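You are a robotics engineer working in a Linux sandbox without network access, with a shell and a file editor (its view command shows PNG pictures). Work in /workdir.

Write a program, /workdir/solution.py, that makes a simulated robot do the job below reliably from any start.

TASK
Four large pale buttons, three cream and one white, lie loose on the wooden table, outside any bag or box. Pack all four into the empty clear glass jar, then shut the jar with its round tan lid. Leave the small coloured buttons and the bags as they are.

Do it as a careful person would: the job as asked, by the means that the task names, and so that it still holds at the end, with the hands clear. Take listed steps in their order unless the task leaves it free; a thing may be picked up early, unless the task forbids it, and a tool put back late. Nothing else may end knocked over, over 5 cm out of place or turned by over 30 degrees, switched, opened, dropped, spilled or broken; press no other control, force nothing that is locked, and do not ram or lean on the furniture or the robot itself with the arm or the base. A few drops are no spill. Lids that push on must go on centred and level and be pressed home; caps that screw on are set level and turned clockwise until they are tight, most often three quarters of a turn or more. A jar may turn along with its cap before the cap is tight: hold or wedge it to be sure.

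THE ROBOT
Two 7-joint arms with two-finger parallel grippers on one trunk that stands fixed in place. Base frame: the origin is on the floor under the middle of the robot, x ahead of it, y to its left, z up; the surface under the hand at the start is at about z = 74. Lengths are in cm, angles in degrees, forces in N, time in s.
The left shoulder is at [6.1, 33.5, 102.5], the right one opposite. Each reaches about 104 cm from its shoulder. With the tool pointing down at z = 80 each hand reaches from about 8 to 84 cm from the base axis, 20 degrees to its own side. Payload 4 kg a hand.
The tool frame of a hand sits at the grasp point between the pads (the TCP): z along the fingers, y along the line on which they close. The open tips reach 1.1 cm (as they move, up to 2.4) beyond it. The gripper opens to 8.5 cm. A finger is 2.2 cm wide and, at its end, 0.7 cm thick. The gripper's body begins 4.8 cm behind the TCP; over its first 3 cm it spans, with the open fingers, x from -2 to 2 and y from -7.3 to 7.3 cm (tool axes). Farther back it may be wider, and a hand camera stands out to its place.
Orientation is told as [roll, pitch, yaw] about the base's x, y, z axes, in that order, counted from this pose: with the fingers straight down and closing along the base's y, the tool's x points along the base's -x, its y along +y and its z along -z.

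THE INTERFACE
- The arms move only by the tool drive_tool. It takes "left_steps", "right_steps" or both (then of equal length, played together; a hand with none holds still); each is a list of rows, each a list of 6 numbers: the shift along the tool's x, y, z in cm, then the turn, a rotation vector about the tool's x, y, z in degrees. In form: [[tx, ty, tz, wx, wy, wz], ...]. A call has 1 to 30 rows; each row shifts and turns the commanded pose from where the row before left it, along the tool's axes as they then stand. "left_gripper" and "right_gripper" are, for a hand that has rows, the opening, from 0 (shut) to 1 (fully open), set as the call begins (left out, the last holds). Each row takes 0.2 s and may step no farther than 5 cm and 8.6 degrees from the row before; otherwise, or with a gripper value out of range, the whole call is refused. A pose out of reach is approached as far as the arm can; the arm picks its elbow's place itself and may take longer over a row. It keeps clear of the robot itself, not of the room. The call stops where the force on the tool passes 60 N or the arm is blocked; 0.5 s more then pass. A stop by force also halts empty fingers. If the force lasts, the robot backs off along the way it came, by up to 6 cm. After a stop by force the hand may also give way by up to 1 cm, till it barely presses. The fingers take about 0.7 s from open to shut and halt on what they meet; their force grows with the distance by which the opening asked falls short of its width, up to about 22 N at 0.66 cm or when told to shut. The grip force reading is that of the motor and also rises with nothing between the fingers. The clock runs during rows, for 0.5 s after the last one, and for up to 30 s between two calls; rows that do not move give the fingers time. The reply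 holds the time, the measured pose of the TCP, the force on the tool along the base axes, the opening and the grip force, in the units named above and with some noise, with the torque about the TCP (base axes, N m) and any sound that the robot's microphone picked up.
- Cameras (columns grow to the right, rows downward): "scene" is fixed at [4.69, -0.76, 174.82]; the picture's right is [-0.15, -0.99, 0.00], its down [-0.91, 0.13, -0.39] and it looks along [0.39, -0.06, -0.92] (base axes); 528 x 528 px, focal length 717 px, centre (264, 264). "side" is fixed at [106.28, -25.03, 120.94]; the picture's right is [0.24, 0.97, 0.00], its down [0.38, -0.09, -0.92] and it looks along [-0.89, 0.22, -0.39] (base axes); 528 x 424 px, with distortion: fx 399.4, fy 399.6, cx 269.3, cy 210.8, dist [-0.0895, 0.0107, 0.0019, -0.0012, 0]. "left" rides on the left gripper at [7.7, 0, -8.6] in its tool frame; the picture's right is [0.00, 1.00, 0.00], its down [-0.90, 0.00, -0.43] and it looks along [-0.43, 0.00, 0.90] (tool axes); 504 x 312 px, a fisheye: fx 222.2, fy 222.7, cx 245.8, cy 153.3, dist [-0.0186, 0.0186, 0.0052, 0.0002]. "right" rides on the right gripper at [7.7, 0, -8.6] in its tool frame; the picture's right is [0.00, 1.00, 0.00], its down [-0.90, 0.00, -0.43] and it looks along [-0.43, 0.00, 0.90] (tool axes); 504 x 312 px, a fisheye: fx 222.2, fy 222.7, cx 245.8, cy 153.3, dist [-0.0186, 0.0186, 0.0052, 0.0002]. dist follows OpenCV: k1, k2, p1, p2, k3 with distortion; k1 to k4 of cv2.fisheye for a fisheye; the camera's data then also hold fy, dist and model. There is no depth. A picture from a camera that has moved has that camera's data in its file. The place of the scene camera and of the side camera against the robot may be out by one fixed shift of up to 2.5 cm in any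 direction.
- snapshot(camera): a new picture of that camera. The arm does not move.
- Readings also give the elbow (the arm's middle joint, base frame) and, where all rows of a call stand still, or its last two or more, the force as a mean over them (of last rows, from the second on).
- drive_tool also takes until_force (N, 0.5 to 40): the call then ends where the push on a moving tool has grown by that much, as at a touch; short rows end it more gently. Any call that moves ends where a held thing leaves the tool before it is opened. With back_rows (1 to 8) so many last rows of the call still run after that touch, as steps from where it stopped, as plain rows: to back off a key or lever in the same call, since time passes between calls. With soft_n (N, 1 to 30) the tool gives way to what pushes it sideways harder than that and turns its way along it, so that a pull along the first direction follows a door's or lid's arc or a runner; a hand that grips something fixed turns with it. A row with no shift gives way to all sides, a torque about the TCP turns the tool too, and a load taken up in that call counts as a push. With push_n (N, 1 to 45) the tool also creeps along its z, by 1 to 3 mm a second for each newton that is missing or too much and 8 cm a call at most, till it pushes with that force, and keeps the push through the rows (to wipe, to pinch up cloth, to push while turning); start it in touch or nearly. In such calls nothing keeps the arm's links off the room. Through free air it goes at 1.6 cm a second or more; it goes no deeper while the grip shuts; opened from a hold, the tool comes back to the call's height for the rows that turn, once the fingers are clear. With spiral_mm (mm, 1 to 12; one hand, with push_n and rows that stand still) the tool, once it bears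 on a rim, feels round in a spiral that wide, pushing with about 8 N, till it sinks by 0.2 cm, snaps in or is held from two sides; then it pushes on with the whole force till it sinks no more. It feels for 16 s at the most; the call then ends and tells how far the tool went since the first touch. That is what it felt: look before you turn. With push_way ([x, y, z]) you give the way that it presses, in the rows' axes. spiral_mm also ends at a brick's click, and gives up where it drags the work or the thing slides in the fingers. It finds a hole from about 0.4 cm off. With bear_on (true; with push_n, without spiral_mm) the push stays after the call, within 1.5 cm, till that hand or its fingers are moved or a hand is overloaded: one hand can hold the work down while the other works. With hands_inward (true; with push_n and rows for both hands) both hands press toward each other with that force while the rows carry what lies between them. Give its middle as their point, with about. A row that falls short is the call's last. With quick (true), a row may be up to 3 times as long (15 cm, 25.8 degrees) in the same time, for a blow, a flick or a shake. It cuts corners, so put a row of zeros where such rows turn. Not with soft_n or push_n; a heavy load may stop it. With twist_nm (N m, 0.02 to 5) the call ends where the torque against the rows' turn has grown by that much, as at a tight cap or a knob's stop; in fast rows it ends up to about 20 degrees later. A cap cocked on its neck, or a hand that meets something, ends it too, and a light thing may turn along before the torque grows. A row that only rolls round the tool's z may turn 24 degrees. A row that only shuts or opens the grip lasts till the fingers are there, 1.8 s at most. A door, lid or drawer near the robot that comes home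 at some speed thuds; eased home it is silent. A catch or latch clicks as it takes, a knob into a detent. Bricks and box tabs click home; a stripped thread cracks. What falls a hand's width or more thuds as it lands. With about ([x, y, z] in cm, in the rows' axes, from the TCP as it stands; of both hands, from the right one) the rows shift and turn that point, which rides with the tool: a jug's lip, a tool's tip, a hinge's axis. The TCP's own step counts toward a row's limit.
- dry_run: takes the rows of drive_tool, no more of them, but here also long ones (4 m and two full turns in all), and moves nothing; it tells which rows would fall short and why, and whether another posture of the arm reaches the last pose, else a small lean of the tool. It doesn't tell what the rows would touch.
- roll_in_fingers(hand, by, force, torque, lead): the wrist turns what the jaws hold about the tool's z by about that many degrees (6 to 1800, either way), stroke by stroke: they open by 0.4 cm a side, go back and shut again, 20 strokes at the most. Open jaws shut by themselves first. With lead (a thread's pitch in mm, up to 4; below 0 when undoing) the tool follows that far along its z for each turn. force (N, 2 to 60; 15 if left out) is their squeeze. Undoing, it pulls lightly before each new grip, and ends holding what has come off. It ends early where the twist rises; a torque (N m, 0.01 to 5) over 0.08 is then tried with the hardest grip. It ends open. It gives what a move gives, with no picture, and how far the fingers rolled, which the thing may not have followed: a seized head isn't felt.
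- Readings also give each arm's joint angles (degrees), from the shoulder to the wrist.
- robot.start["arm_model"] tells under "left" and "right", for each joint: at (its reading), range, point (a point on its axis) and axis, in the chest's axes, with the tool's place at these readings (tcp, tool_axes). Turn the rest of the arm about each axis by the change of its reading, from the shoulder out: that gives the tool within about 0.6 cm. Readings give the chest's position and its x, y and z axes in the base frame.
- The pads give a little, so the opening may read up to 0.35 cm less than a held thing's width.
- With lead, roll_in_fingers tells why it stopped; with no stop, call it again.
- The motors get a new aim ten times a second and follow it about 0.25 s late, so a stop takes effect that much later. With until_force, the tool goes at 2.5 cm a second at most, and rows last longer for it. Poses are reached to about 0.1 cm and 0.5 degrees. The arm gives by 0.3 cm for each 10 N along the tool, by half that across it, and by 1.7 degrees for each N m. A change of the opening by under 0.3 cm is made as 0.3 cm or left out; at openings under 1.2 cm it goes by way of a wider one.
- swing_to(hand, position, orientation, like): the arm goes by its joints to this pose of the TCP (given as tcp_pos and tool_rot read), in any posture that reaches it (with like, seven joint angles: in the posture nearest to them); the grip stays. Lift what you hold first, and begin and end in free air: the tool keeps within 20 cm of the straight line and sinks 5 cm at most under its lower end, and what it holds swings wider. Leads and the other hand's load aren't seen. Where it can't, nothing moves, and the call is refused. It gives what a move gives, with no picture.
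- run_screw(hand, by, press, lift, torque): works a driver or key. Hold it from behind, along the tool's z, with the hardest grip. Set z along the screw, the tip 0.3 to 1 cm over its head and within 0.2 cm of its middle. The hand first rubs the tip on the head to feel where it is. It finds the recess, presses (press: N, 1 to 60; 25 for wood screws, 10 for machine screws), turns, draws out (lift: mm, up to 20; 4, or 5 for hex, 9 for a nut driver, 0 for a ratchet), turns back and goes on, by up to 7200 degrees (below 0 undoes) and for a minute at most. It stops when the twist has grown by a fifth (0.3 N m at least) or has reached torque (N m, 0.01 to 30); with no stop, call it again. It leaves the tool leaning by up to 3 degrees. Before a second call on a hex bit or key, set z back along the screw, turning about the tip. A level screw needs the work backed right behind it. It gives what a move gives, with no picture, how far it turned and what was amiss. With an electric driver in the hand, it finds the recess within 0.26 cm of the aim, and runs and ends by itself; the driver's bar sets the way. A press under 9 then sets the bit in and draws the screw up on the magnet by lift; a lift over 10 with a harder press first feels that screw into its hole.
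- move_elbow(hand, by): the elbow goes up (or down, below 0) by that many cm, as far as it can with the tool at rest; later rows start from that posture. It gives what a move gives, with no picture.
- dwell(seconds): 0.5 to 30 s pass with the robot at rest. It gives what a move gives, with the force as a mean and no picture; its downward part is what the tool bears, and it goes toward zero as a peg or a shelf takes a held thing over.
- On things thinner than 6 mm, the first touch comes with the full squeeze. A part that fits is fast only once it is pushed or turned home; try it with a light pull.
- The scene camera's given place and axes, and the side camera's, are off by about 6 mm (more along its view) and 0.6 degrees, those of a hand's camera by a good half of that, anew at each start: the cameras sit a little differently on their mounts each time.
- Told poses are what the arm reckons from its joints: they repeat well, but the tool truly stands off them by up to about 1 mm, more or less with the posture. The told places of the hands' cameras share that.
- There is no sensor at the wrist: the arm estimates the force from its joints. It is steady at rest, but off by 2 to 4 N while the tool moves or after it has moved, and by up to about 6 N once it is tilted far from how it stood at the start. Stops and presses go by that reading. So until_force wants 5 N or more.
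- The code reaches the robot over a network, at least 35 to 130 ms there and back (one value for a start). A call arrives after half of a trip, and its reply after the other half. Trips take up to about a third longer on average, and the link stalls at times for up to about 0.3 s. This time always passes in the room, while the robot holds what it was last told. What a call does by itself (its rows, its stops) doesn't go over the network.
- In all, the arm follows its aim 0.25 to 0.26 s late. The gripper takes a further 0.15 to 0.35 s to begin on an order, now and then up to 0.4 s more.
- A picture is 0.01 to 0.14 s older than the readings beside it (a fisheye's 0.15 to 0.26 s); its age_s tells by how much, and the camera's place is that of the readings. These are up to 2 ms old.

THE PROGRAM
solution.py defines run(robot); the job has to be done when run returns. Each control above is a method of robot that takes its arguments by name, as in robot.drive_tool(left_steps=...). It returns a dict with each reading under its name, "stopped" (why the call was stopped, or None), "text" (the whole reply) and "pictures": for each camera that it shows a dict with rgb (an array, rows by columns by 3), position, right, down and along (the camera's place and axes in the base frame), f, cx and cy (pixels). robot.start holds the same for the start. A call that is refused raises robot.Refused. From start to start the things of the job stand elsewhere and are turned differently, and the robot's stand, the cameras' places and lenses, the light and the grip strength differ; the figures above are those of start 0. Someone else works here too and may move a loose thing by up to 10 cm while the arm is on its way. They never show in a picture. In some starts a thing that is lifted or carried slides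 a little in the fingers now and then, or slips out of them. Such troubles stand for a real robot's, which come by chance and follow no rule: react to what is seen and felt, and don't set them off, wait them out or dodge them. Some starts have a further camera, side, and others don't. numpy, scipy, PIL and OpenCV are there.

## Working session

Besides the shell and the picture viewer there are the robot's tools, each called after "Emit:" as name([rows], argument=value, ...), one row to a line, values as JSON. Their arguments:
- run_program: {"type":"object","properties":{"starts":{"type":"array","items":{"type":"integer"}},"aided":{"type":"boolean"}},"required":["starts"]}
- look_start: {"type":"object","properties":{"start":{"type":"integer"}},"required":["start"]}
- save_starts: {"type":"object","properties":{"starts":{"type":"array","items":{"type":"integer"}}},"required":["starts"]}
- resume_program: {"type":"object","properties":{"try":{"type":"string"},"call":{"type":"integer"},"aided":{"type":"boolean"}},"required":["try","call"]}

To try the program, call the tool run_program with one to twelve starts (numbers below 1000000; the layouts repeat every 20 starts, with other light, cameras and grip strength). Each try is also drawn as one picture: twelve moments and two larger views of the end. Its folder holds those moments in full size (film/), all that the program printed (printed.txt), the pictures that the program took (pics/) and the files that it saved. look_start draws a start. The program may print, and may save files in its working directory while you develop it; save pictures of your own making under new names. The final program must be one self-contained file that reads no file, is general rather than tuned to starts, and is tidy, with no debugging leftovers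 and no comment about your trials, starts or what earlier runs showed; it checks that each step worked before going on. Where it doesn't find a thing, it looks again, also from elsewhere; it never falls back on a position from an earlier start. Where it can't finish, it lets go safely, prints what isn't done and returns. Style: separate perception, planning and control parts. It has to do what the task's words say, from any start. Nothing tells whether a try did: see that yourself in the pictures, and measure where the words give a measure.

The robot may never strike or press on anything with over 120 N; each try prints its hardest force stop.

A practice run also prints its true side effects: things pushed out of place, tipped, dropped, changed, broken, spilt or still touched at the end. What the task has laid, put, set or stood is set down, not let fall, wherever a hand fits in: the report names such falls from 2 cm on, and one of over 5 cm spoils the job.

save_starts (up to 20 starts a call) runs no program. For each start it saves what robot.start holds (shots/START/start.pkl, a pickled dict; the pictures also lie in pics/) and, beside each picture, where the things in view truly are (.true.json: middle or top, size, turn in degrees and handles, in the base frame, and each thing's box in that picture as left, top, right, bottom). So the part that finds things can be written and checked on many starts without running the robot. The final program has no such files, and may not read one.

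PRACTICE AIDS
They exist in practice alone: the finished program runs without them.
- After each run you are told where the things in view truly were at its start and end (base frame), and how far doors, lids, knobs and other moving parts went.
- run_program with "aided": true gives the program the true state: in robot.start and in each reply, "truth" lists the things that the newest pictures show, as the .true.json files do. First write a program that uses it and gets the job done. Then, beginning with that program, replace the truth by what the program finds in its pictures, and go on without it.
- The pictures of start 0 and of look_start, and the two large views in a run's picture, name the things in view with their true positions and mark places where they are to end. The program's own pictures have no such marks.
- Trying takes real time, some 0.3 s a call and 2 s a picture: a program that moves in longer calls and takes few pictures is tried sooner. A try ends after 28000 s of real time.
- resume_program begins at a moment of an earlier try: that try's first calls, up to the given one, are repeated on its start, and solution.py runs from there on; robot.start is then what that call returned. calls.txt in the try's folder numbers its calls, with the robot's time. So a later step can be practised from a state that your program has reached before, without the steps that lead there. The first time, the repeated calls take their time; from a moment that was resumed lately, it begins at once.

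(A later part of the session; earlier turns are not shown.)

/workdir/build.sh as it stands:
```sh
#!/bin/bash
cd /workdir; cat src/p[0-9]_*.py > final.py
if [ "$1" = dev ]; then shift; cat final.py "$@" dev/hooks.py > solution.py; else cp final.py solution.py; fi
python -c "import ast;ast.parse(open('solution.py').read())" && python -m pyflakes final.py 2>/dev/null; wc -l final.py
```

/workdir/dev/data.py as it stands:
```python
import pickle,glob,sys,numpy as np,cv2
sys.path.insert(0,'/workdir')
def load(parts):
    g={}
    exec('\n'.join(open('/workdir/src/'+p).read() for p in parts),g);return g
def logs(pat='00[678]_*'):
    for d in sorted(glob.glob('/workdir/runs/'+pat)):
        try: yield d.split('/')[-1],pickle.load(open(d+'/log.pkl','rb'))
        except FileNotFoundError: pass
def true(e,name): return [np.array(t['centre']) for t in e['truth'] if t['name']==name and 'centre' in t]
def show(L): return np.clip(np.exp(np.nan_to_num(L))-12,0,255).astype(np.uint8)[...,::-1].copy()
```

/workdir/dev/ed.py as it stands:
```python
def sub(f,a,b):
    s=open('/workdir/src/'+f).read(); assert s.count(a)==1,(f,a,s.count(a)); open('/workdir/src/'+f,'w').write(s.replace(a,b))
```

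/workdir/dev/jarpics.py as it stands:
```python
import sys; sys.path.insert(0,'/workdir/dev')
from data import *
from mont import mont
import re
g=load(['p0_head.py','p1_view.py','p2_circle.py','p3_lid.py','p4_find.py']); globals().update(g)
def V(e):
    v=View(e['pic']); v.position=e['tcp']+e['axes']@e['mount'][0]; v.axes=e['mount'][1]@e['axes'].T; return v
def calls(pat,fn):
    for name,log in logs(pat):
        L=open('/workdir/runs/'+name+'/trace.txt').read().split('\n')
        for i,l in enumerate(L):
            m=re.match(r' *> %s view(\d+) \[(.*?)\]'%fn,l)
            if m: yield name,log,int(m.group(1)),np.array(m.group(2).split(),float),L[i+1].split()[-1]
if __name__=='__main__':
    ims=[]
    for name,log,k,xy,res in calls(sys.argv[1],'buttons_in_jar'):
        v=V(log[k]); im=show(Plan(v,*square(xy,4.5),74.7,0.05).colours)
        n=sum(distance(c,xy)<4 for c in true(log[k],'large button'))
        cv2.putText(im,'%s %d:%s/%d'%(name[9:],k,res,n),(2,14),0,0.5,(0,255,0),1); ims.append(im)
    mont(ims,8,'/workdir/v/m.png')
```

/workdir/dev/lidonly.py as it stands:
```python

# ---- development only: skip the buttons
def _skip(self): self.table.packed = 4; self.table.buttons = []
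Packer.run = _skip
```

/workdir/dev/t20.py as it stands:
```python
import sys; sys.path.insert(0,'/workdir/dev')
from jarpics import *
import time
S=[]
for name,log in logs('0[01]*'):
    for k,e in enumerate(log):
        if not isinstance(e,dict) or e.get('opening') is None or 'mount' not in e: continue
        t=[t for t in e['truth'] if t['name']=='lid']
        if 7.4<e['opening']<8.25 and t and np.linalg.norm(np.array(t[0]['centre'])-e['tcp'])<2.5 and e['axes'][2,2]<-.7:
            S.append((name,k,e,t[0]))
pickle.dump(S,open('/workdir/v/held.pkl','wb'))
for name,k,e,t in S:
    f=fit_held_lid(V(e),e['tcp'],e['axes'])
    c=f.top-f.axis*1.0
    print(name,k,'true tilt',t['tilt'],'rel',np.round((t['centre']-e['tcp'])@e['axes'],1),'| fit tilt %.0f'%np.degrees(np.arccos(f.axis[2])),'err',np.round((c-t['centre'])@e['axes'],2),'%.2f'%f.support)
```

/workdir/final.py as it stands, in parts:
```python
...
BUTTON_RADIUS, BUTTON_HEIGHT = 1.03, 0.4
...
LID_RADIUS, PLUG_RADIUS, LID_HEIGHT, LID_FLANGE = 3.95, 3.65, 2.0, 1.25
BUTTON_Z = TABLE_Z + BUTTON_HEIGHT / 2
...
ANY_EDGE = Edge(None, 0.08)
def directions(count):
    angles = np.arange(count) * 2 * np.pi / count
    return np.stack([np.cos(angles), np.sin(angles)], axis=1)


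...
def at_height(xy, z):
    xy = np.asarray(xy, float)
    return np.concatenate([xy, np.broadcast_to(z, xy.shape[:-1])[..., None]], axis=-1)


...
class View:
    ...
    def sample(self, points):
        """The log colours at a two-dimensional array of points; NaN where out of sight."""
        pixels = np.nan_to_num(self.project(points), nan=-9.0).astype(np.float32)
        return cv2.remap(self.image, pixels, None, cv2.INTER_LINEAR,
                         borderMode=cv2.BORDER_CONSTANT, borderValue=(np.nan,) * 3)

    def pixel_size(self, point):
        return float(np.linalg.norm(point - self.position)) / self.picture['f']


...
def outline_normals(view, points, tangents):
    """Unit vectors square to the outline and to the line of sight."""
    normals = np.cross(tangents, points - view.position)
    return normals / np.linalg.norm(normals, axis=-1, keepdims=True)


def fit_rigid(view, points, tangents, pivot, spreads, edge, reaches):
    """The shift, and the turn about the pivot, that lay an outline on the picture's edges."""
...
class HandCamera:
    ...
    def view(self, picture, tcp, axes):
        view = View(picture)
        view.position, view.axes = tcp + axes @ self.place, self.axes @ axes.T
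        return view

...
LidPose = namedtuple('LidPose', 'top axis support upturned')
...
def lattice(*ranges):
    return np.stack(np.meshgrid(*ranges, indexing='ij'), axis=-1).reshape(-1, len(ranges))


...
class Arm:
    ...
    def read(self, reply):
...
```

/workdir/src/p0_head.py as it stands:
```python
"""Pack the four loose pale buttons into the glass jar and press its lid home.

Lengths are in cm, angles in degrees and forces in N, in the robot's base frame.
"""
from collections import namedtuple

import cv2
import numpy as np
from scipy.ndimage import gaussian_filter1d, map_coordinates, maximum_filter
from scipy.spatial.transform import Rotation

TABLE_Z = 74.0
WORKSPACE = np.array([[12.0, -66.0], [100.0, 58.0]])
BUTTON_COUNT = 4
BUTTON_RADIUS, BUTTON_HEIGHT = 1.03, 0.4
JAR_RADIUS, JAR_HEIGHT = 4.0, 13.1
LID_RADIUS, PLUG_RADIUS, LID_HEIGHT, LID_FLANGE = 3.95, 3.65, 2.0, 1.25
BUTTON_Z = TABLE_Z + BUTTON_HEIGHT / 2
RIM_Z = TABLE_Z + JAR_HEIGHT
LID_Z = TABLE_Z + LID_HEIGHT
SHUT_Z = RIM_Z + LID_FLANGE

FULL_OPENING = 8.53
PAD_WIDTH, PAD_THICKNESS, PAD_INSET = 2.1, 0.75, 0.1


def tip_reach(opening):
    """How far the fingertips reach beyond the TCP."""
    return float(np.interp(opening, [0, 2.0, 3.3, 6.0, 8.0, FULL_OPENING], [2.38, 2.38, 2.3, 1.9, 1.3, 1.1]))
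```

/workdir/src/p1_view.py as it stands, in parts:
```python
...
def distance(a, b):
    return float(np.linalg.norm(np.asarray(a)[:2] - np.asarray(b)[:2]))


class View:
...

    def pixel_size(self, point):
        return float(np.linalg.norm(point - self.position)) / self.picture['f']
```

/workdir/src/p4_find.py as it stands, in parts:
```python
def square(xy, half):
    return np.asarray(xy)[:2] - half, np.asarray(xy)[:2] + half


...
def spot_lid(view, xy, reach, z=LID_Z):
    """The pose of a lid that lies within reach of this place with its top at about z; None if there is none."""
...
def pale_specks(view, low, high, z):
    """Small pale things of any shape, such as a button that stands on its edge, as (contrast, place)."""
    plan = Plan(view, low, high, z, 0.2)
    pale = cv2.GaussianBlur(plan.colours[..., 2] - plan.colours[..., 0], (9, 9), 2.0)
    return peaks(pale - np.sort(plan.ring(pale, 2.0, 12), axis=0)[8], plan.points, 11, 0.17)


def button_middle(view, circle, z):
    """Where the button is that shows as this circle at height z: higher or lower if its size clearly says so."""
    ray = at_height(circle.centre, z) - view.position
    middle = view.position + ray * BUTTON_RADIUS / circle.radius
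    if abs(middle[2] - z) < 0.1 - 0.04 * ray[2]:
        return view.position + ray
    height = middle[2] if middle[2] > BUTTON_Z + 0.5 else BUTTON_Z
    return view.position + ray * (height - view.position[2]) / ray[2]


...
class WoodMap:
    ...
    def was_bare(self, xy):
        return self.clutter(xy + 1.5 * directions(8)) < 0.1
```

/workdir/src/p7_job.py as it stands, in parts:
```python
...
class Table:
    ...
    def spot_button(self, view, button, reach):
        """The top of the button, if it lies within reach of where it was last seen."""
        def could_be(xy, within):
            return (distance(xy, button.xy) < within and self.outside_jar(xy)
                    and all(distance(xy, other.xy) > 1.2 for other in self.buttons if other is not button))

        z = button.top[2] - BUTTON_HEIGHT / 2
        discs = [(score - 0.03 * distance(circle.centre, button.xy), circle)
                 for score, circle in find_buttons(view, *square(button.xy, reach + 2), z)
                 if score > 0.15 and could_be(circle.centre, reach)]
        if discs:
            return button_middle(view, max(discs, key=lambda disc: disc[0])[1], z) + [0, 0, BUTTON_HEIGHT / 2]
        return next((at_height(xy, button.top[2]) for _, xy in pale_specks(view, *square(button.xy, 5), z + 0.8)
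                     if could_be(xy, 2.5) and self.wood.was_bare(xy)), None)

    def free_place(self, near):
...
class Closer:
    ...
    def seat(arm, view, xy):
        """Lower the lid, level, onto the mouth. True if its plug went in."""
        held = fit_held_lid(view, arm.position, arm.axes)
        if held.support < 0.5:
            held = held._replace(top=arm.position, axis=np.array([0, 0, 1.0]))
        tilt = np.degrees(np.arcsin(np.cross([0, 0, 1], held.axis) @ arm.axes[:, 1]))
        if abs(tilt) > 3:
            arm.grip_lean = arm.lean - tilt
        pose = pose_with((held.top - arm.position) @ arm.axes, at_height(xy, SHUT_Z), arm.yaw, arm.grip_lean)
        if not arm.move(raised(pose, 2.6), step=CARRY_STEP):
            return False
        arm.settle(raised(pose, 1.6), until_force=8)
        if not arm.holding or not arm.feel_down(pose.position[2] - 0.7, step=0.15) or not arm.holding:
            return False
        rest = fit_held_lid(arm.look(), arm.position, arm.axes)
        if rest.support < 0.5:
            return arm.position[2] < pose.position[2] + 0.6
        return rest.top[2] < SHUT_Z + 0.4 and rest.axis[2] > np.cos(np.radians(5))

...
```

View /workdir/v/m.png

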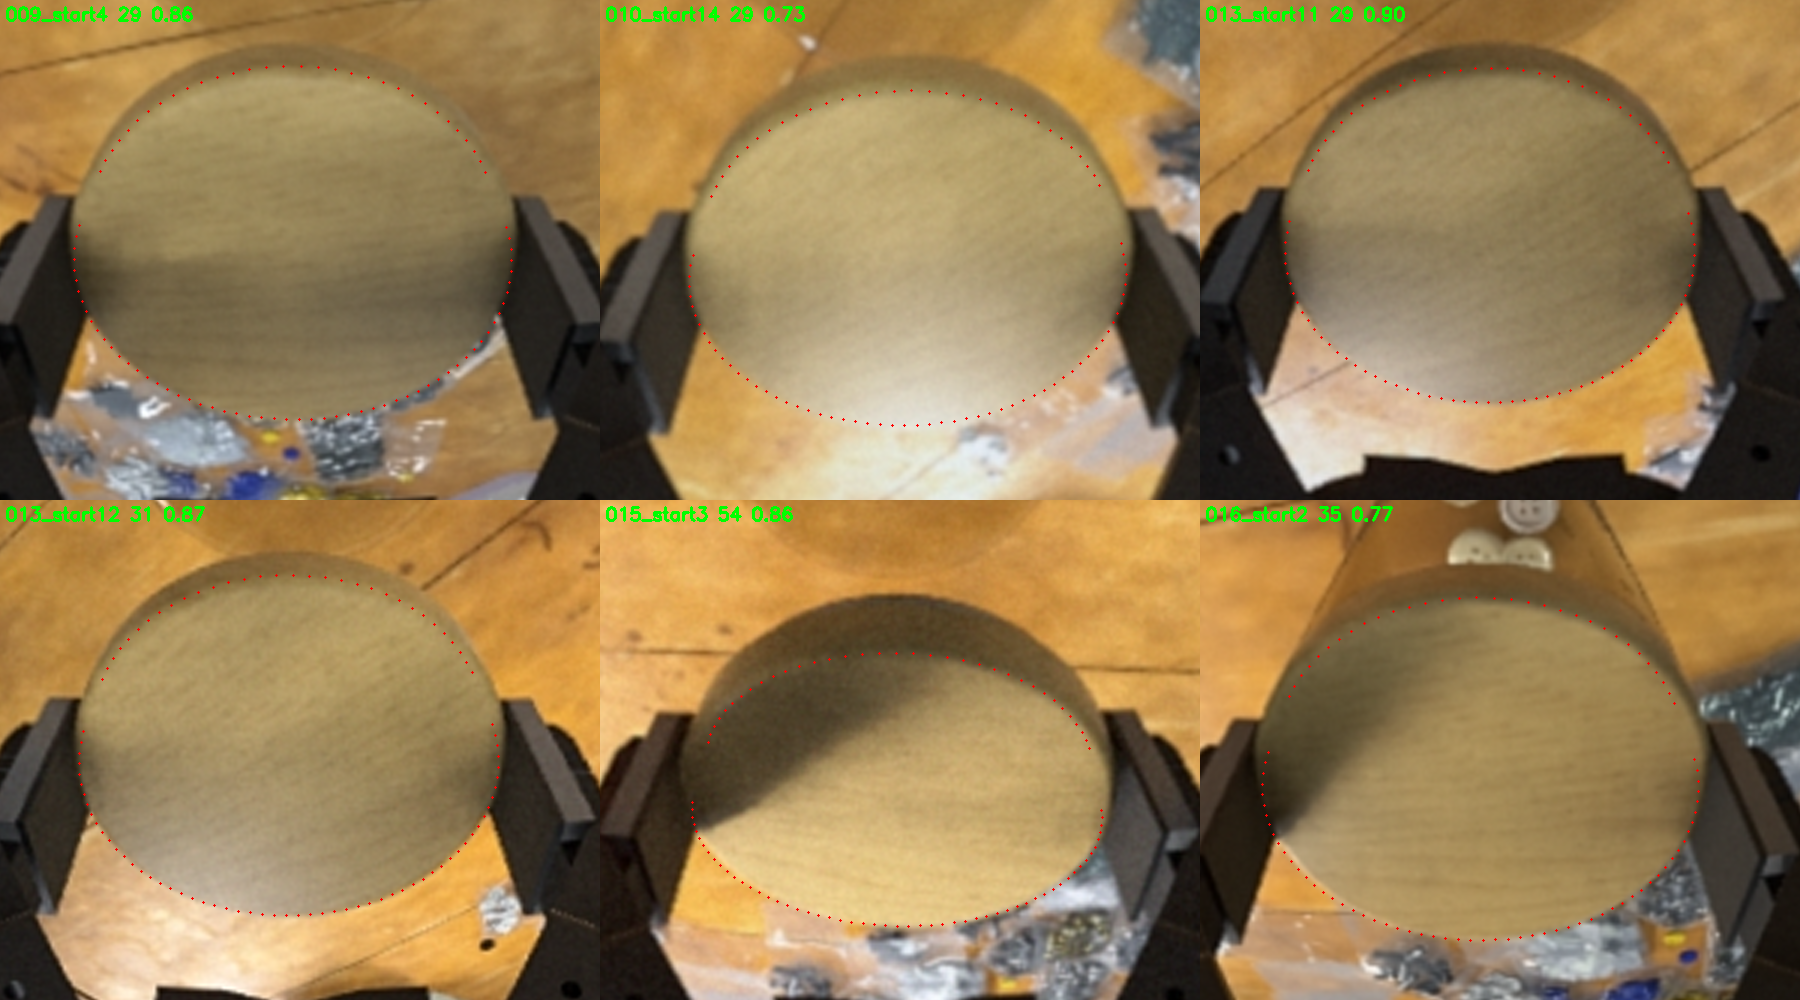

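```bash
cd /workdir && cat > dev/t23.py <<'E'
import sys; sys.path.insert(0,'/workdir/dev')
from jarpics import *
import time
S=pickle.load(open('/workdir/v/held.pkl','rb'))
def outl(view, top, turn, upturned=False):
    ways, axis = turn.apply(at_height(directions(90), 0.0)), turn.apply([0, 0, 1])
    facing = ways @ (view.position - top) > LID_RADIUS + 1.0
    return np.vstack([LID_RADIUS * ways, LID_RADIUS * ways[facing] - LID_FLANGE * axis]), np.cross(axis, np.vstack([ways, ways[facing]]))
def hue(c): return c[...,2]-c[...,0]
def fit2(view, top, shifts, tilts, verbose=False):
    gap = 1.5 * view.pixel_size(top)
    own = np.nanmedian(hue(view.sample(top+at_height(np.array([1.0,2.0])[:,None,None]*directions(12),0.0))))
    best=(-9,None,None); sc=[]
    for tilt in tilts:
        turn = Rotation.from_rotvec(tilt, degrees=True)
        rel,tang=outl(view,top,turn)
        tried = top + shifts[:, None] + rel
        n=outline_normals(view, tried, tang)
        a,b=view.sample(tried + gap*n),view.sample(tried - gap*n)
        deep=view.sample(top + shifts[:, None] + SH*rel)
        contrast = np.linalg.norm(a - b, axis=2)
        lidlike=np.exp(-0.5*((hue(deep)-own)/SG)**2)
        scores = (np.nan_to_num(np.tanh(contrast / 0.25)*lidlike)-B).sum(axis=1)/100-0.002*np.linalg.norm(tilt)
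        sc.append(scores.max())
        if scores.max() > best[0]: best = (scores.max(), top + shifts[scores.argmax()], turn)
    if verbose: print(np.round(sc,2))
    _, middle, turn = best
    rel,tang=outl(view,middle,turn)
    shift, more, support = fit_rigid(view, middle + rel, tang, middle,(0.5, 0.5, 0.5, SP, SP, 1e-5), ANY_EDGE, (3, 2, 2))
    sc=np.array(sc); i=sc.argmax()
    return LidPose(middle + shift, (more * turn).apply([0, 0, 1]), support, False), sc[i]-max(s for j,s in enumerate(sc) if abs(j-i)>1)
for SH,SG,B,SP in ((0.93,0.25,0.2,0.01),(0.93,0.4,0.2,0.01),(0.93,0.25,0.3,0.01),(0.93,9,0.2,0.01)):
  print(SH,SG,B,SP); out=[]
  for name,k,e,t in S:
    axes=e['axes']
    shifts = lattice(np.arange(-1.2, 1.21, 0.1), [0.0], np.arange(-0.9, 1.81, 0.15)) @ axes.T
    f,m=fit2(V(e),e['tcp'],shifts,np.arange(-32, 33, 4)[:, None] * axes[:, 1])
    c=f.top-f.axis*1.0; ft=np.degrees(np.arccos(f.axis[2])); err=(c-t['centre'])@e['axes']
    out.append((abs(ft-t['tilt']),err[0],m,f.support))
    if name=='015_start3' or abs(ft-t['tilt'])>2 or m<0.03: print('  ',name,k,'true tilt',t['tilt'],'| fit tilt %.1f'%ft,'err',np.round(err,2),'%.2f margin %.2f'%(f.support,m))
  out=np.array(out); print('  mean',out.mean(0).round(2),'std',out.std(0).round(2),'min',out.min(0).round(2))
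E
python dev/t23.py
```

```text
0.93 0.25 0.2 0.01
   013_start13 62 true tilt 0 | fit tilt 3.2 err [ 0.16 -0.02 -0.15] 0.78 margin 0.07
   015_start3 50 true tilt 0 | fit tilt 0.9 err [ 0.07 -0.07  0.08] 0.86 margin 0.15
   015_start3 51 true tilt 10 | fit tilt 10.6 err [ 0.04 -0.09  0.08] 0.93 margin 0.06
   015_start3 54 true tilt 9 | fit tilt 9.0 err [ 0.1  -0.    0.12] 0.76 margin 0.13
   015_start3 55 true tilt 28 | fit tilt 27.9 err [ 0.01 -0.03  0.17] 0.88 margin 0.10
   015_start3 56 true tilt 28 | fit tilt 26.1 err [ 0.03 -0.    0.26] 0.85 margin 0.05
   015_start3 57 true tilt 6 | fit tilt 7.4 err [0.05 0.03 0.02] 0.79 margin 0.07
  mean [0.76 0.06 0.14 0.88] std [0.61 0.05 0.04 0.06] min [ 0.03 -0.02  0.05  0.76]
0.93 0.4 0.2 0.01
   015_start3 50 true tilt 0 | fit tilt 0.8 err [ 0.09 -0.05  0.05] 0.82 margin 0.13
   015_start3 51 true tilt 10 | fit tilt 10.6 err [ 0.04 -0.09  0.08] 0.93 margin 0.06
   015_start3 54 true tilt 9 | fit tilt 9.0 err [ 0.1  -0.    0.12] 0.76 margin 0.11
   015_start3 55 true tilt 28 | fit tilt 27.9 err [ 0.01 -0.03  0.17] 0.88 margin 0.08
   015_start3 56 true tilt 28 | fit tilt 27.0 err [ 0.09 -0.    0.19] 0.89 margin 0.06
   015_start3 57 true tilt 6 | fit tilt 7.4 err [0.05 0.03 0.02] 0.79 margin 0.02
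  mean [0.68 0.06 0.13 0.88] std [0.41 0.04 0.04 0.06] min [ 0.03 -0.02  0.02  0.76]
0.93 0.25 0.3 0.01
   015_start3 50 true tilt 0 | fit tilt 0.9 err [ 0.07 -0.07  0.08] 0.86 margin 0.14
   015_start3 51 true tilt 10 | fit tilt 10.6 err [ 0.04 -0.09  0.08] 0.93 margin 0.05
   015_start3 54 true tilt 9 | fit tilt 9.0 err [ 0.1  -0.    0.12] 0.76 margin 0.13
   015_start3 55 true tilt 28 | fit tilt 27.9 err [ 0.01 -0.03  0.17] 0.88 margin 0.09
   015_start3 56 true tilt 28 | fit tilt 26.1 err [ 0.03 -0.    0.26] 0.85 margin 0.05
   015_start3 57 true tilt 6 | fit tilt 7.4 err [0.05 0.03 0.02] 0.79 margin 0.07
  mean [0.71 0.06 0.13 0.88] std [0.45 0.04 0.04 0.06] min [ 0.03 -0.02  0.05  0.76]
0.93 9 0.2 0.01
   010_start14 29 true tilt 0 | fit tilt 2.8 err [ 0.17  0.03 -0.06] 0.83 margin 0.09
   015_start3 50 true tilt 0 | fit tilt 0.8 err [ 0.09 -0.05  0.05] 0.82 margin 0.11
   015_start3 51 true tilt 10 | fit tilt 10.6 err [ 0.04 -0.09  0.08] 0.93 margin 0.06
   015_start3 54 true tilt 9 | fit tilt 9.0 err [ 0.1  -0.    0.12] 0.76 margin 0.07
   015_start3 55 true tilt 28 | fit tilt 27.9 err [ 0.01 -0.03  0.17] 0.88 margin 0.07
   015_start3 56 true tilt 28 | fit tilt 27.0 err [ 0.09 -0.    0.19] 0.89 margin 0.03
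   015_start3 57 true tilt 6 | fit tilt 1.0 err [0.31 0.05 0.23] 0.78 margin 0.04
  mean [0.83 0.07 0.13 0.88] std [0.88 0.06 0.04 0.06] min [ 0.03 -0.02  0.03  0.76]
```

```bash
cd /workdir && cp src/p3_lid.py v/p3_old.py && cat > src/p3_lid.py <<'E'


LidPose = namedtuple('LidPose', 'top axis support upturned')


def lattice(*ranges):
    return np.stack(np.meshgrid(*ranges, indexing='ij'), axis=-1).reshape(-1, len(ranges))


def lid_outline(view, top, turn, upturned):
    """Points, from the top's middle, and tangents of a lid's top edge and of its flange's lower edge where that shows."""
    ways, axis = turn.apply(at_height(directions(90), 0.0)), turn.apply([0, 0, 1])
    if upturned:
        return PLUG_RADIUS * ways, np.cross(axis, ways)
    facing = ways[ways @ (view.position - top) > LID_RADIUS + 1.0]
    points = np.vstack([LID_RADIUS * ways, LID_RADIUS * facing - LID_FLANGE * axis])
    return points, np.cross(axis, np.vstack([ways, facing]))


def lid_scores(view, tops, points, tangents):
    """For each place of the top: how much of the outline lies on edges that have the lid's own hue inside them."""
    def hue(where):
        return view.sample(where) @ np.float32([-1, 0, 1])

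    middle, tried = tops.mean(axis=0), tops[:, None] + points
    across = 1.5 * view.pixel_size(middle) * outline_normals(view, tried, tangents)
    contrast = np.linalg.norm(view.sample(tried + across) - view.sample(tried - across), axis=2)
    own = np.median(np.nan_to_num(hue(middle + 0.4 * points[None])))
    alike = np.exp(-0.5 * ((hue(tops[:, None] + 0.93 * points) - own) / 0.3) ** 2)
    return (np.nan_to_num(np.tanh(contrast / 0.25) * alike) - 0.25).sum(axis=1)


def fit_lid(view, top, shifts, tilts, upturned=False):
    """The lid's pose near a level one with its top at this point; it may be shifted and tilted as listed."""
    best = (-np.inf, None, None)
    for tilt in tilts:
        turn = Rotation.from_rotvec(tilt, degrees=True)
        scores = lid_scores(view, top + shifts, *lid_outline(view, top, turn, upturned)) - 0.2 * np.linalg.norm(tilt)
        if scores.max() > best[0]:
            best = (scores.max(), top + shifts[scores.argmax()], turn)
    _, middle, turn = best
    points, tangents = lid_outline(view, middle, turn, upturned)
    shift, more, support = fit_rigid(view, middle + points, tangents, middle,
                                     (0.5, 0.5, 0.5, 0.007, 0.007, 1e-5), ANY_EDGE, (3, 2, 2))
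    return LidPose(middle + shift, (more * turn).apply([0, 0, 1]), support, upturned)


def fit_held_lid(view, tcp, axes):
    """The pose of the lid in the fingers, where it may have slid or swung between the pads."""
    shifts = lattice(np.arange(-1.2, 1.21, 0.1), [0.0], np.arange(-0.9, 1.81, 0.15)) @ axes.T
    return fit_lid(view, tcp, shifts, np.arange(-28, 29, 4)[:, None] * axes[:, 1])


def fit_offered_lid(view, gap):
    """The pose of a lid held out this far before a hand, in axes in which the fingers point down from the origin."""
    shifts = lattice(np.arange(-0.6, 0.61, 0.15), np.arange(-1.2, 1.21, 0.15), np.arange(-0.6, 1.21, 0.3))
    return fit_lid(view, np.array([0, 0, -gap]), shifts, np.arange(-15, 16, 5)[:, None] * np.array([1.0, 0, 0]))
E
python dev/t20.py | awk '{print}' | cut -c1-120 | tail -14
cat > dev/t24.py <<'E'
import sys; sys.path.insert(0,'/workdir/dev')
from jarpics import *
import shutil
old=load(['p0_head.py','p1_view.py','p2_circle.py','../v/p3_old.py','p4_find.py'])
R=[]
for name,log in logs('01*'):
    try: L=open('/workdir/runs/'+name+'/trace.txt').read().split('\n')
    except: continue
    for i,l in enumerate(L):
        m=re.match(r' *> spot_lid view(\d+) \[(.*?)\] (\S+) (\S+)',l)
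        if not m: continue
        e=log[int(m.group(1))]; xy=np.array(m.group(2).split(),float); reach,z=float(m.group(3)),float(m.group(4))
        t=[t for t in e['truth'] if t['name']=='lid']
        a=old['spot_lid'](V(e),xy,reach,z); b=spot_lid(V(e),xy,reach,z)
        if (a is None)!=(b is None) or a is not None and (a.upturned!=b.upturned or np.abs(a.top-b.top).max()>0.1):
            print(name,m.group(1),t and (t[0]['centre'],t[0]['tilt']),a,b)
        if a is not None and b is not None and t:
            c=np.array(t[0]['centre'])+[0,0,1]; R.append(np.r_[a.top-c,a.support,b.top-c,b.support])
R=np.array(R); print(len(R)); print(R.mean(0).round(2)); print(R.std(0).round(2)); print(R.min(0).round(2))
E
python dev/t24.py
```

```text
013_start19 54 true tilt 0 rel [-0.1 -0.   1.1] | fit tilt 0 err [0.08 0.01 0.08] 0.95
013_start19 55 true tilt 0 rel [-0.   0.   1.1] | fit tilt 0 err [ 0.06 -0.01  0.07] 0.93
013_start7 31 true tilt 0 rel [-0.1 -0.   1.1] | fit tilt 0 err [0.03 0.03 0.12] 0.88
013_start7 32 true tilt 0 rel [-0.1  0.   1.1] | fit tilt 0 err [ 0.02 -0.06  0.17] 0.85
015_start3 50 true tilt 0 rel [0.  0.  1.1] | fit tilt 0 err [ 0.07 -0.06  0.08] 0.81
015_start3 51 true tilt 10 rel [0.  0.1 1.1] | fit tilt 11 err [ 0.06 -0.09  0.05] 0.91
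015_start3 54 true tilt 9 rel [-0.3 -0.   0.7] | fit tilt 8 err [0.11 0.02 0.13] 0.71
015_start3 55 true tilt 28 rel [-0.2  0.   0.7] | fit tilt 28 err [ 0.01 -0.01  0.17] 0.82
015_start3 56 true tilt 28 rel [-0.3  0.   0.6] | fit tilt 27 err [0.09 0.02 0.18] 0.86
015_start3 57 true tilt 6 rel [-0.2 -0.   0.7] | fit tilt 8 err [ 0.08  0.05 -0.02] 0.74
016_start2 34 true tilt 0 rel [0.  0.1 1.1] | fit tilt 1 err [-0.01 -0.14  0.17] 0.89
016_start2 35 true tilt 0 rel [-0.   0.1  1.1] | fit tilt 1 err [ 0.03 -0.15  0.12] 0.84
016_start5 35 true tilt 0 rel [-0.   0.   1.1] | fit tilt 1 err [ 0.01 -0.04  0.1 ] 0.97
016_start5 36 true tilt 0 rel [-0.1 -0.   1.1] | fit tilt 0 err [0.07 0.05 0.14] 0.97
47
[-0.05 -0.05 -0.17  0.94 -0.06 -0.05 -0.17  0.94]
[0.08 0.07 0.09 0.06 0.08 0.07 0.09 0.06]
[-0.28 -0.17 -0.36  0.79 -0.3  -0.17 -0.36  0.79]
```

```bash
cd /workdir && cat > dev/e30.py <<'E'
import sys; sys.path.insert(0,'/workdir/dev')
from ed import sub
sub('p1_view.py','''    def pixel_size(self, point):''','''    def on_level(self, point, z):
        """Where the line of sight to this point is at height z."""
        return self.position + (point - self.position) * (z - self.position[2]) / (point[2] - self.position[2])

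    def pixel_size(self, point):''')
sub('p4_find.py','''    ray = at_height(circle.centre, z) - view.position
    middle = view.position + ray * BUTTON_RADIUS / circle.radius
    if abs(middle[2] - z) < 0.1 - 0.04 * ray[2]:
        return view.position + ray
    height = middle[2] if middle[2] > BUTTON_Z + 0.5 else BUTTON_Z
    return view.position + ray * (height - view.position[2]) / ray[2]
''','''    depth = view.position[2] - z
    height = view.position[2] - depth * BUTTON_RADIUS / circle.radius
    if abs(height - z) < 0.1 + 0.04 * depth:
        height = z
    return view.on_level(at_height(circle.centre, z), height if height > BUTTON_Z + 0.5 else BUTTON_Z)
''')
sub('p7_job.py','''        if discs:
            return button_middle(view, max(discs, key=lambda disc: disc[0])[1], z) + [0, 0, BUTTON_HEIGHT / 2]
        return next((at_height(xy, button.top[2]) for _, xy in pale_specks(view, *square(button.xy, 5), z + 0.8)
                     if could_be(xy, 2.5) and self.wood.was_bare(xy)), None)
''','''        if not discs:
            return next((at_height(xy, button.top[2]) for _, xy in pale_specks(view, *square(button.xy, 5), z + 0.8)
                         if could_be(xy, 2.5) and self.wood.was_bare(xy)), None)
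        middle = button_middle(view, max(discs, key=lambda disc: disc[0])[1], z)
        if self.lid is not None and middle[2] > BUTTON_Z + 0.5 and distance(middle, self.lid.xy) < LID_RADIUS:
            middle = view.on_level(middle, self.lid.top[2] + BUTTON_HEIGHT / 2)
        return middle + [0, 0, BUTTON_HEIGHT / 2]
''')
sub('p7_job.py','if abs(tilt) > 3:','if abs(tilt) > 3.5:')
E
python dev/e30.py && ./build.sh dev && cat dev/scen.py dev/s1.py dev/s2.py && sed -n '/^Start\|truth/p' runs/016_start2/printed.txt | head; grep -n -B12 -A25 "left the tool" runs/016_start2/trace.txt | cut -c1-190
```

```text
1376 final.py

# ---- development only: put buttons in awkward places first
_prun = Packer.run
def _scen(self):
    table = self.table
    def away(p, d):
        u = np.array(d, float); return p + u
    goals = SCEN(table)
    for xy, z, how in goals:
        for _ in range(6):
            table.buttons = [b for b in table.buttons]
            button, arm, (cost, pose) = self.plan()
            table.make_room(arm); arm.travel(at_z(pose, HOVER_Z), PINCH_OPENING)
            if self.confirm(arm.look(), button, 13.0, pose) and self.pick(arm, button, pose): break
        table.buttons.remove(button)
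        top = at_height(xy, z + 0.4)
        if how == 'set':
            p = plan_pinch(arm.reach, top, [Cylinder(table.jar, JAR_RADIUS, RIM_Z)], table.wood, leans=(arm.grip_lean,)).pose
            arm.set_down(p, PINCH_OPENING)
        else:
            u = (xy - table.jar) / distance(xy, table.jar)
            p = arm.reach.choose(xy, (0,), lambda y, l: [Pose(at_height(xy, 88.5), y, l)], lambda q: 9 * abs(tool_axes(q.yaw)[:2, 1] @ u)).pose
            arm.travel(at_z(p, HOVER_Z)); arm.settle(at_z(p, 90.0)); arm.grip(PINCH_OPENING); arm.rise()
    table.buttons = []
    _prun(self)
Packer.run = _scen

def SCEN(t): return [(t.lid.xy + [1.0, 1.5], LID_Z, 'set'), (t.jar + [3.6, -3.7], TABLE_Z, 'drop'), (np.array([66.5, 2.1]), 75.5, 'set'), (t.lid.xy + [5.4, 0], TABLE_Z + 0.0, 'drop')]

# ---- development only: slide the jar up to a button first
_prun = Packer.run
def _scen(self):
    table = self.table
    button = min(table.buttons, key=lambda b: distance(b.xy, table.jar))
    arm = min(table.arms, key=lambda a: a.parked)
    arm.travel(Pose(at_height(button.xy, HOVER_Z), arm.yaw, 0)); button.seen_at(table.spot_button(arm.look(), button, 5))
    G = globals(); keep = G['roomier_place']
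    G['roomier_place'] = lambda jar, *a: button.xy + 5.15 * (jar - button.xy) / distance(jar, button.xy)
    table.slide_jar(button)
    G['roomier_place'] = keep
    _prun(self)
Packer.run = _scen
161-    < Packer.pinch True
162-  < Packer.pick True
163-  > Packer.deliver  right
164-    #79 drive r t142 [21.69, 8.6, 92.74] [0.1, 0.0, 9.9] F[-1.2, -1.9, 0.1] op2.03 j7 92  
165-    > Table.visit_jar  right
166-      #80 drive r t148 [55.24, -3.48, 92.61] [0.2, -0.3, 10.9] F[0.3, -1.2, 0.3] op2.03 j7 136  
167-      #81 drive r t149 [58.0, -4.38, 92.67] [0.1, 0.0, 11.0] F[-0.5, -1.4, 1.2] op2.03 j7 140  
168-      pic 22 l[54.8, -10.1, 74.2] g[52.3, -5.4, 80.6] l[51.3, -3.7, 74.6] l[57.9, -4.3, 90.5] l[53.0, -5.8, 74.6]
169-      > fit_rim view22 [52.2  -5.51]
170-      < fit_rim [52.17 -5.53]
171-    < Table.visit_jar view22
172-    #83 drive r t151 [52.18, -5.57, 91.19] [0.2, 0.0, 10.9] F[1.0, 0.3, -1.3] op2.03 j7 134  
173:    #84 drive r t154 [52.14, -5.54, 85.79] [0.1, 0.1, 11.0] F[-0.5, -0.3, -0.8] op0.00 j7 132 the held thing left the tool; the comman ['heard: thud']
174-    > Packer.count_in  right
175-      > Table.visit_jar  right
176-        #85 drive r t155 [52.18, -5.54, 92.74] [0.2, 0.0, 11.0] F[0.7, -2.0, 0.0] op0.00 j7 135  
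177-        #86 drive r t156 [58.01, -4.38, 92.65] [0.1, 0.1, 11.0] F[0.8, -0.2, -0.7] op0.00 j7 141  
178-        pic 23 l[54.8, -10.1, 74.2] g[52.3, -5.4, 80.6] l[51.3, -3.7, 74.6] l[49.9, -5.9, 74.6] l[53.0, -5.8, 74.6]
179-        > fit_rim view23 [52.17 -5.53]
180-        < fit_rim [52.16 -5.49]
181-      < Table.visit_jar view23
182-      > buttons_in_jar view23 [52.16 -5.49]
183-      < buttons_in_jar 3
184-    < Packer.count_in None
185-  < Packer.deliver None
186-< Packer.next_step True
187-> Packer.next_step 
188-  #88 drive r t159 [54.8, -10.27, 92.7] [0.0, -0.2, -24.5] F[-0.5, -0.5, -1.1] op3.40 j7 109  
189-  pic 24 l[54.8, -10.1, 74.2] g[52.3, -5.4, 80.6] l[51.3, -3.7, 74.6] l[49.9, -5.9, 74.6] l[53.0, -5.8, 74.6] l[40.0, -23.0, 75.0]
190-  > jar_shows view24 [52.16 -5.49]
191-  < jar_shows True
192-  > Table.spot_button  view24 Thing[ 54.77 -10.2   74.4 ] 13.00
193-  < Table.spot_button [ 54.37 -10.2   74.4 ]
194-  > Table.slide_jar  Thing[ 54.37 -10.2   74.4 ]
195-    > Table.visit_jar  right
196-      #90 drive r t161 [57.42, -8.38, 92.81] [0.0, -0.1, -28.7] F[-1.0, -0.8, 0.7] op3.40 j7 106  
197-      pic 25 l[54.8, -10.1, 74.2] g[52.3, -5.4, 80.6] l[51.3, -3.7, 74.6] l[49.9, -5.9, 74.6] l[53.0, -5.8, 74.6]
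198-      > fit_rim view25 [52.16 -5.49]
```

```bash
cd /workdir && ./build.sh dev dev/lidonly.py
```

```text
1376 final.py
```

Emit:
resume_program(try="010_start1", call=113, aided=true)

```text
start 1: the program ran to its end; ended at 308 s after 65 calls; force stops 0; side effects: none; picture: runs/017_start1/film.png
truly, at the start (base frame, cm): large button middle [57.7, -10.5, 74.2], turned -87.0 degrees; glass storage jar middle [42.6, -0.9, 80.6], turned -60.0 degrees; large button middle [23.0, -1.7, 74.2], turned -138.0 degrees; large button middle [33.8, -12.7, 74.2], turned 148.0 degrees; large button middle [35.7, 14.3, 74.2], turned -19.0 degrees; bag of safety pins middle [60.6, 10.6, 74.7], turned 90.0 degrees; bag of white labels middle [62.9, 11.3, 75.1], turned 90.0 degrees; bag of olive buttons middle [68.2, 17.2, 74.7], turned 90.0 degrees; bag of black cord ends middle [66.5, 2.1, 74.7], turned 90.0 degrees; bag of brass rings middle [69.3, 8.7, 74.8], turned 90.0 degrees; bag of slate buttons middle [69.2, 13.8, 75.0], turned 90.0 degrees; lid middle [40.0, -23.0, 75.0], turned 90.0 degrees; bag of trouser hooks middle [70.4, 5.6, 75.0], turned 90.0 degrees; bag of black buttons middle [69.5, -2.7, 74.4], turned 90.0 degrees; bag of steel rings middle [74.3, 10.5, 74.9], turned 90.0 degrees; zip bag middle [72.0, -3.3, 74.7]
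truly, at the end (base frame, cm): large button middle [42.1, -3.4, 74.9], turned -75.0 degrees; glass storage jar middle [42.6, -0.9, 80.6], turned -60.0 degrees; large button middle [42.2, 0.5, 74.9], turned -156.0 degrees; large button middle [42.5, -0.9, 74.6], turned 138.0 degrees; large button middle [42.6, -2.2, 74.9], turned -14.0 degrees; sack of offcuts middle [66.0, 52.8, 85.4], turned 90.0 degrees; large button middle [30.9, 71.3, 75.3], turned 136.0 degrees; large button middle [31.4, 73.9, 75.3], turned 134.0 degrees; large button middle [29.3, 74.9, 75.3], turned 133.0 degrees; large button middle [27.1, 73.5, 75.3], turned 153.0 degrees; sorting tray middle [29.0, 74.5, 75.2], turned 90.0 degrees
The buttons are in the jar and its lid is pressed home.
```

```bash
cd /workdir && python dev/sum.py 017; grep -n "fit_offered_lid\|take_over\|turn_over\|snap\|< fit_held" runs/017_start1/trace.txt | cut -c1-170; tail -22 runs/017_start1/trace.txt | cut -c1-170
```

```text
017_start1 | 26:Closer.turn_overright | n  | a 
43:  > Closer.turn_over  right
50:    > Closer.take_over left [54.  -8.  98.1]
53:      > fit_offered_lid view9 3.00
54:      < fit_offered_lid ([-0.05 -0.09 -3.16], [ 0.   -0.01  1.  ], 0.82, False)
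58:    < Closer.take_over True
66:  < Closer.turn_over left
79:      < fit_held_lid ([39.77  4.54 92.65], [-0.03  0.05  1.  ], 0.87, False)
87:      < fit_held_lid ([42.64 -0.93 88.49], [-0.03  0.05  1.  ], 0.87, False)
102:    #59 drive l t300 [42.63, -0.96, 90.74] [0.1, 0.0, 6.7] F[-2.6, 2.8, 13.6] op0.00 j7 114  ['heard: snap']
      < fit_held_lid ([42.64 -0.93 88.49], [-0.03  0.05  1.  ], 0.87, False)
    < Closer.seat True
    #52 drive l t287 [42.68, -0.96, 88.48] [-0.1, 0.0, 116.6] F[-0.2, -0.6, -0.6] op8.52 j7 20  
  < Closer.deliver None
< Closer.next_step True
> Closer.next_step 
  #53 drive l t288 [42.65, -0.92, 92.69] [-0.1, 0.0, 116.6] F[-0.8, 0.5, 0.5] op8.52 j7 20  
  #54 drive l t292 [42.67, -0.97, 92.7] [-0.2, 0.0, 6.7] F[-0.6, 0.5, 0.4] op8.52 j7 115  
  pic 12 l[42.0, -3.4, 74.9] g[42.6, -0.9, 80.6] l[42.2, 0.5, 74.9] l[42.5, -0.9, 74.6] l[42.6, -2.2, 74.9] l[42.6, -0.9, 87.5]
  > spot_lid view12 [42.63 -0.93] 12.00 88.35
  < spot_lid ([42.63 -0.93 88.27], [ 0.   -0.01  1.  ], 0.91, False)
  > Closer.press  left
    #56 drive l t294 [42.68, -0.96, 92.72] [-0.2, 0.0, 6.7] F[-0.5, 0.5, 0.4] op0.00 j7 115  
    #57 drive l t296 [42.65, -0.95, 92.27] [0.3, 0.1, 6.7] F[-0.2, 0.6, 0.5] op0.00 j7 115  
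    #58 drive l t298 [42.66, -0.96, 90.85] [0.3, 0.1, 6.7] F[-0.4, 0.3, 2.3] op0.00 j7 114 the force on the tool changed by as much 
    #59 drive l t300 [42.63, -0.96, 90.74] [0.1, 0.0, 6.7] F[-2.6, 2.8, 13.6] op0.00 j7 114  ['heard: snap']
    #60 drive l t302 [42.67, -1.01, 90.74] [0.0, -0.1, 6.7] F[-4.4, 5.1, 25.5] op0.00 j7 114  
  < Closer.press True
< Closer.next_step False
#61 drive l t303 [42.65, -0.93, 100.7] [0.1, 0.1, 6.7] F[-0.8, 0.4, 0.0] op0.00 j7 117  
#62 drive l t304 [42.72, -1.01, 101.97] [0.2, 0.1, 6.7] F[-0.2, -0.1, 0.1] op0.00 j7 118  
#63 drive l t308 [43.94, 50.02, 107.82] [0.0, 0.1, 44.9] F[-0.9, -0.5, 0.6] op8.52 j7 156  
```

View /workdir/runs/017_start1/film.png

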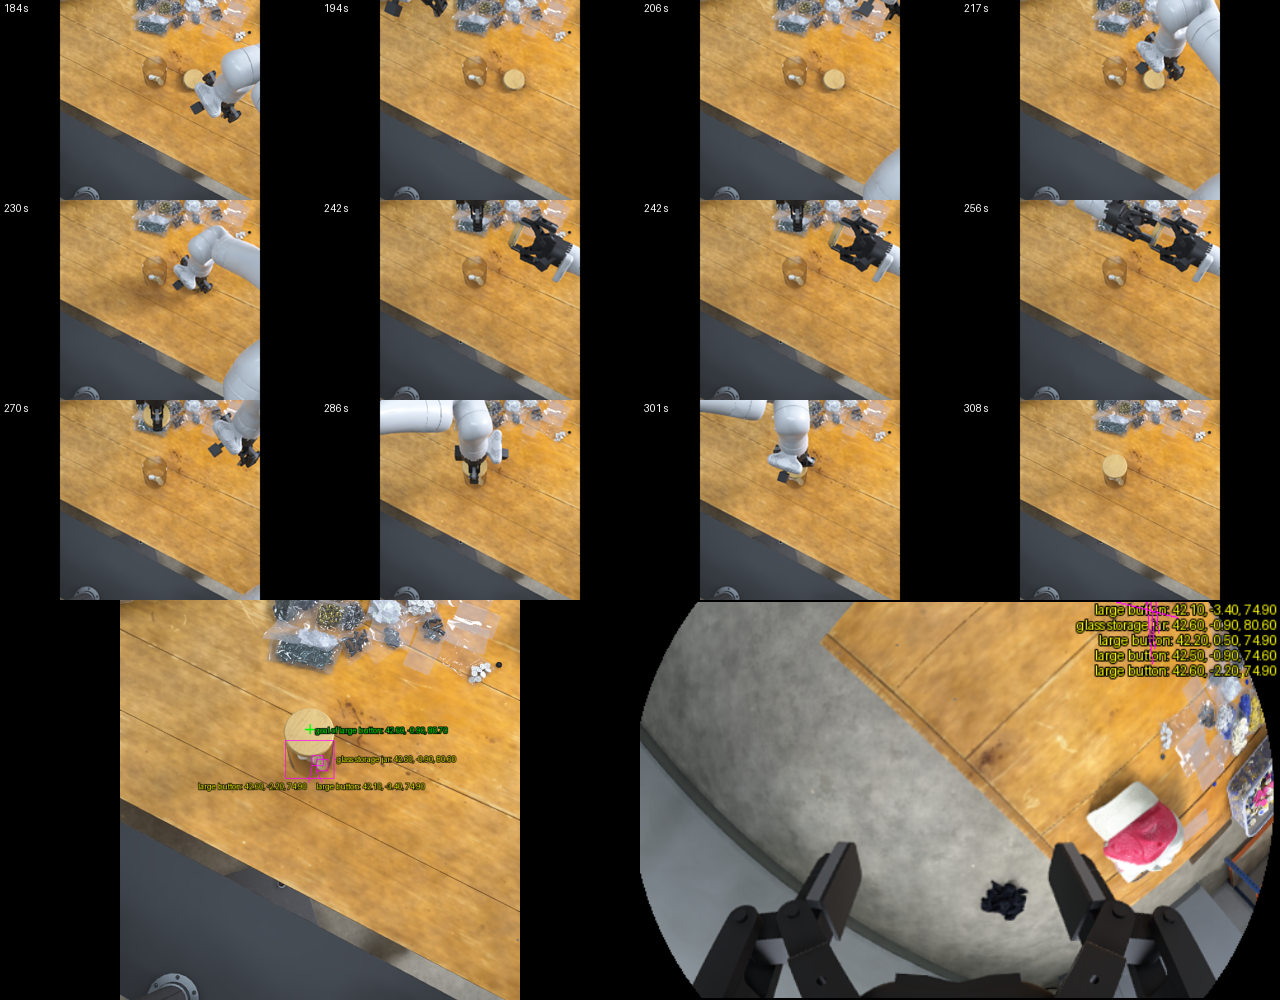

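```bash
cd /workdir && ./build.sh dev
```

```text
1376 final.py
```

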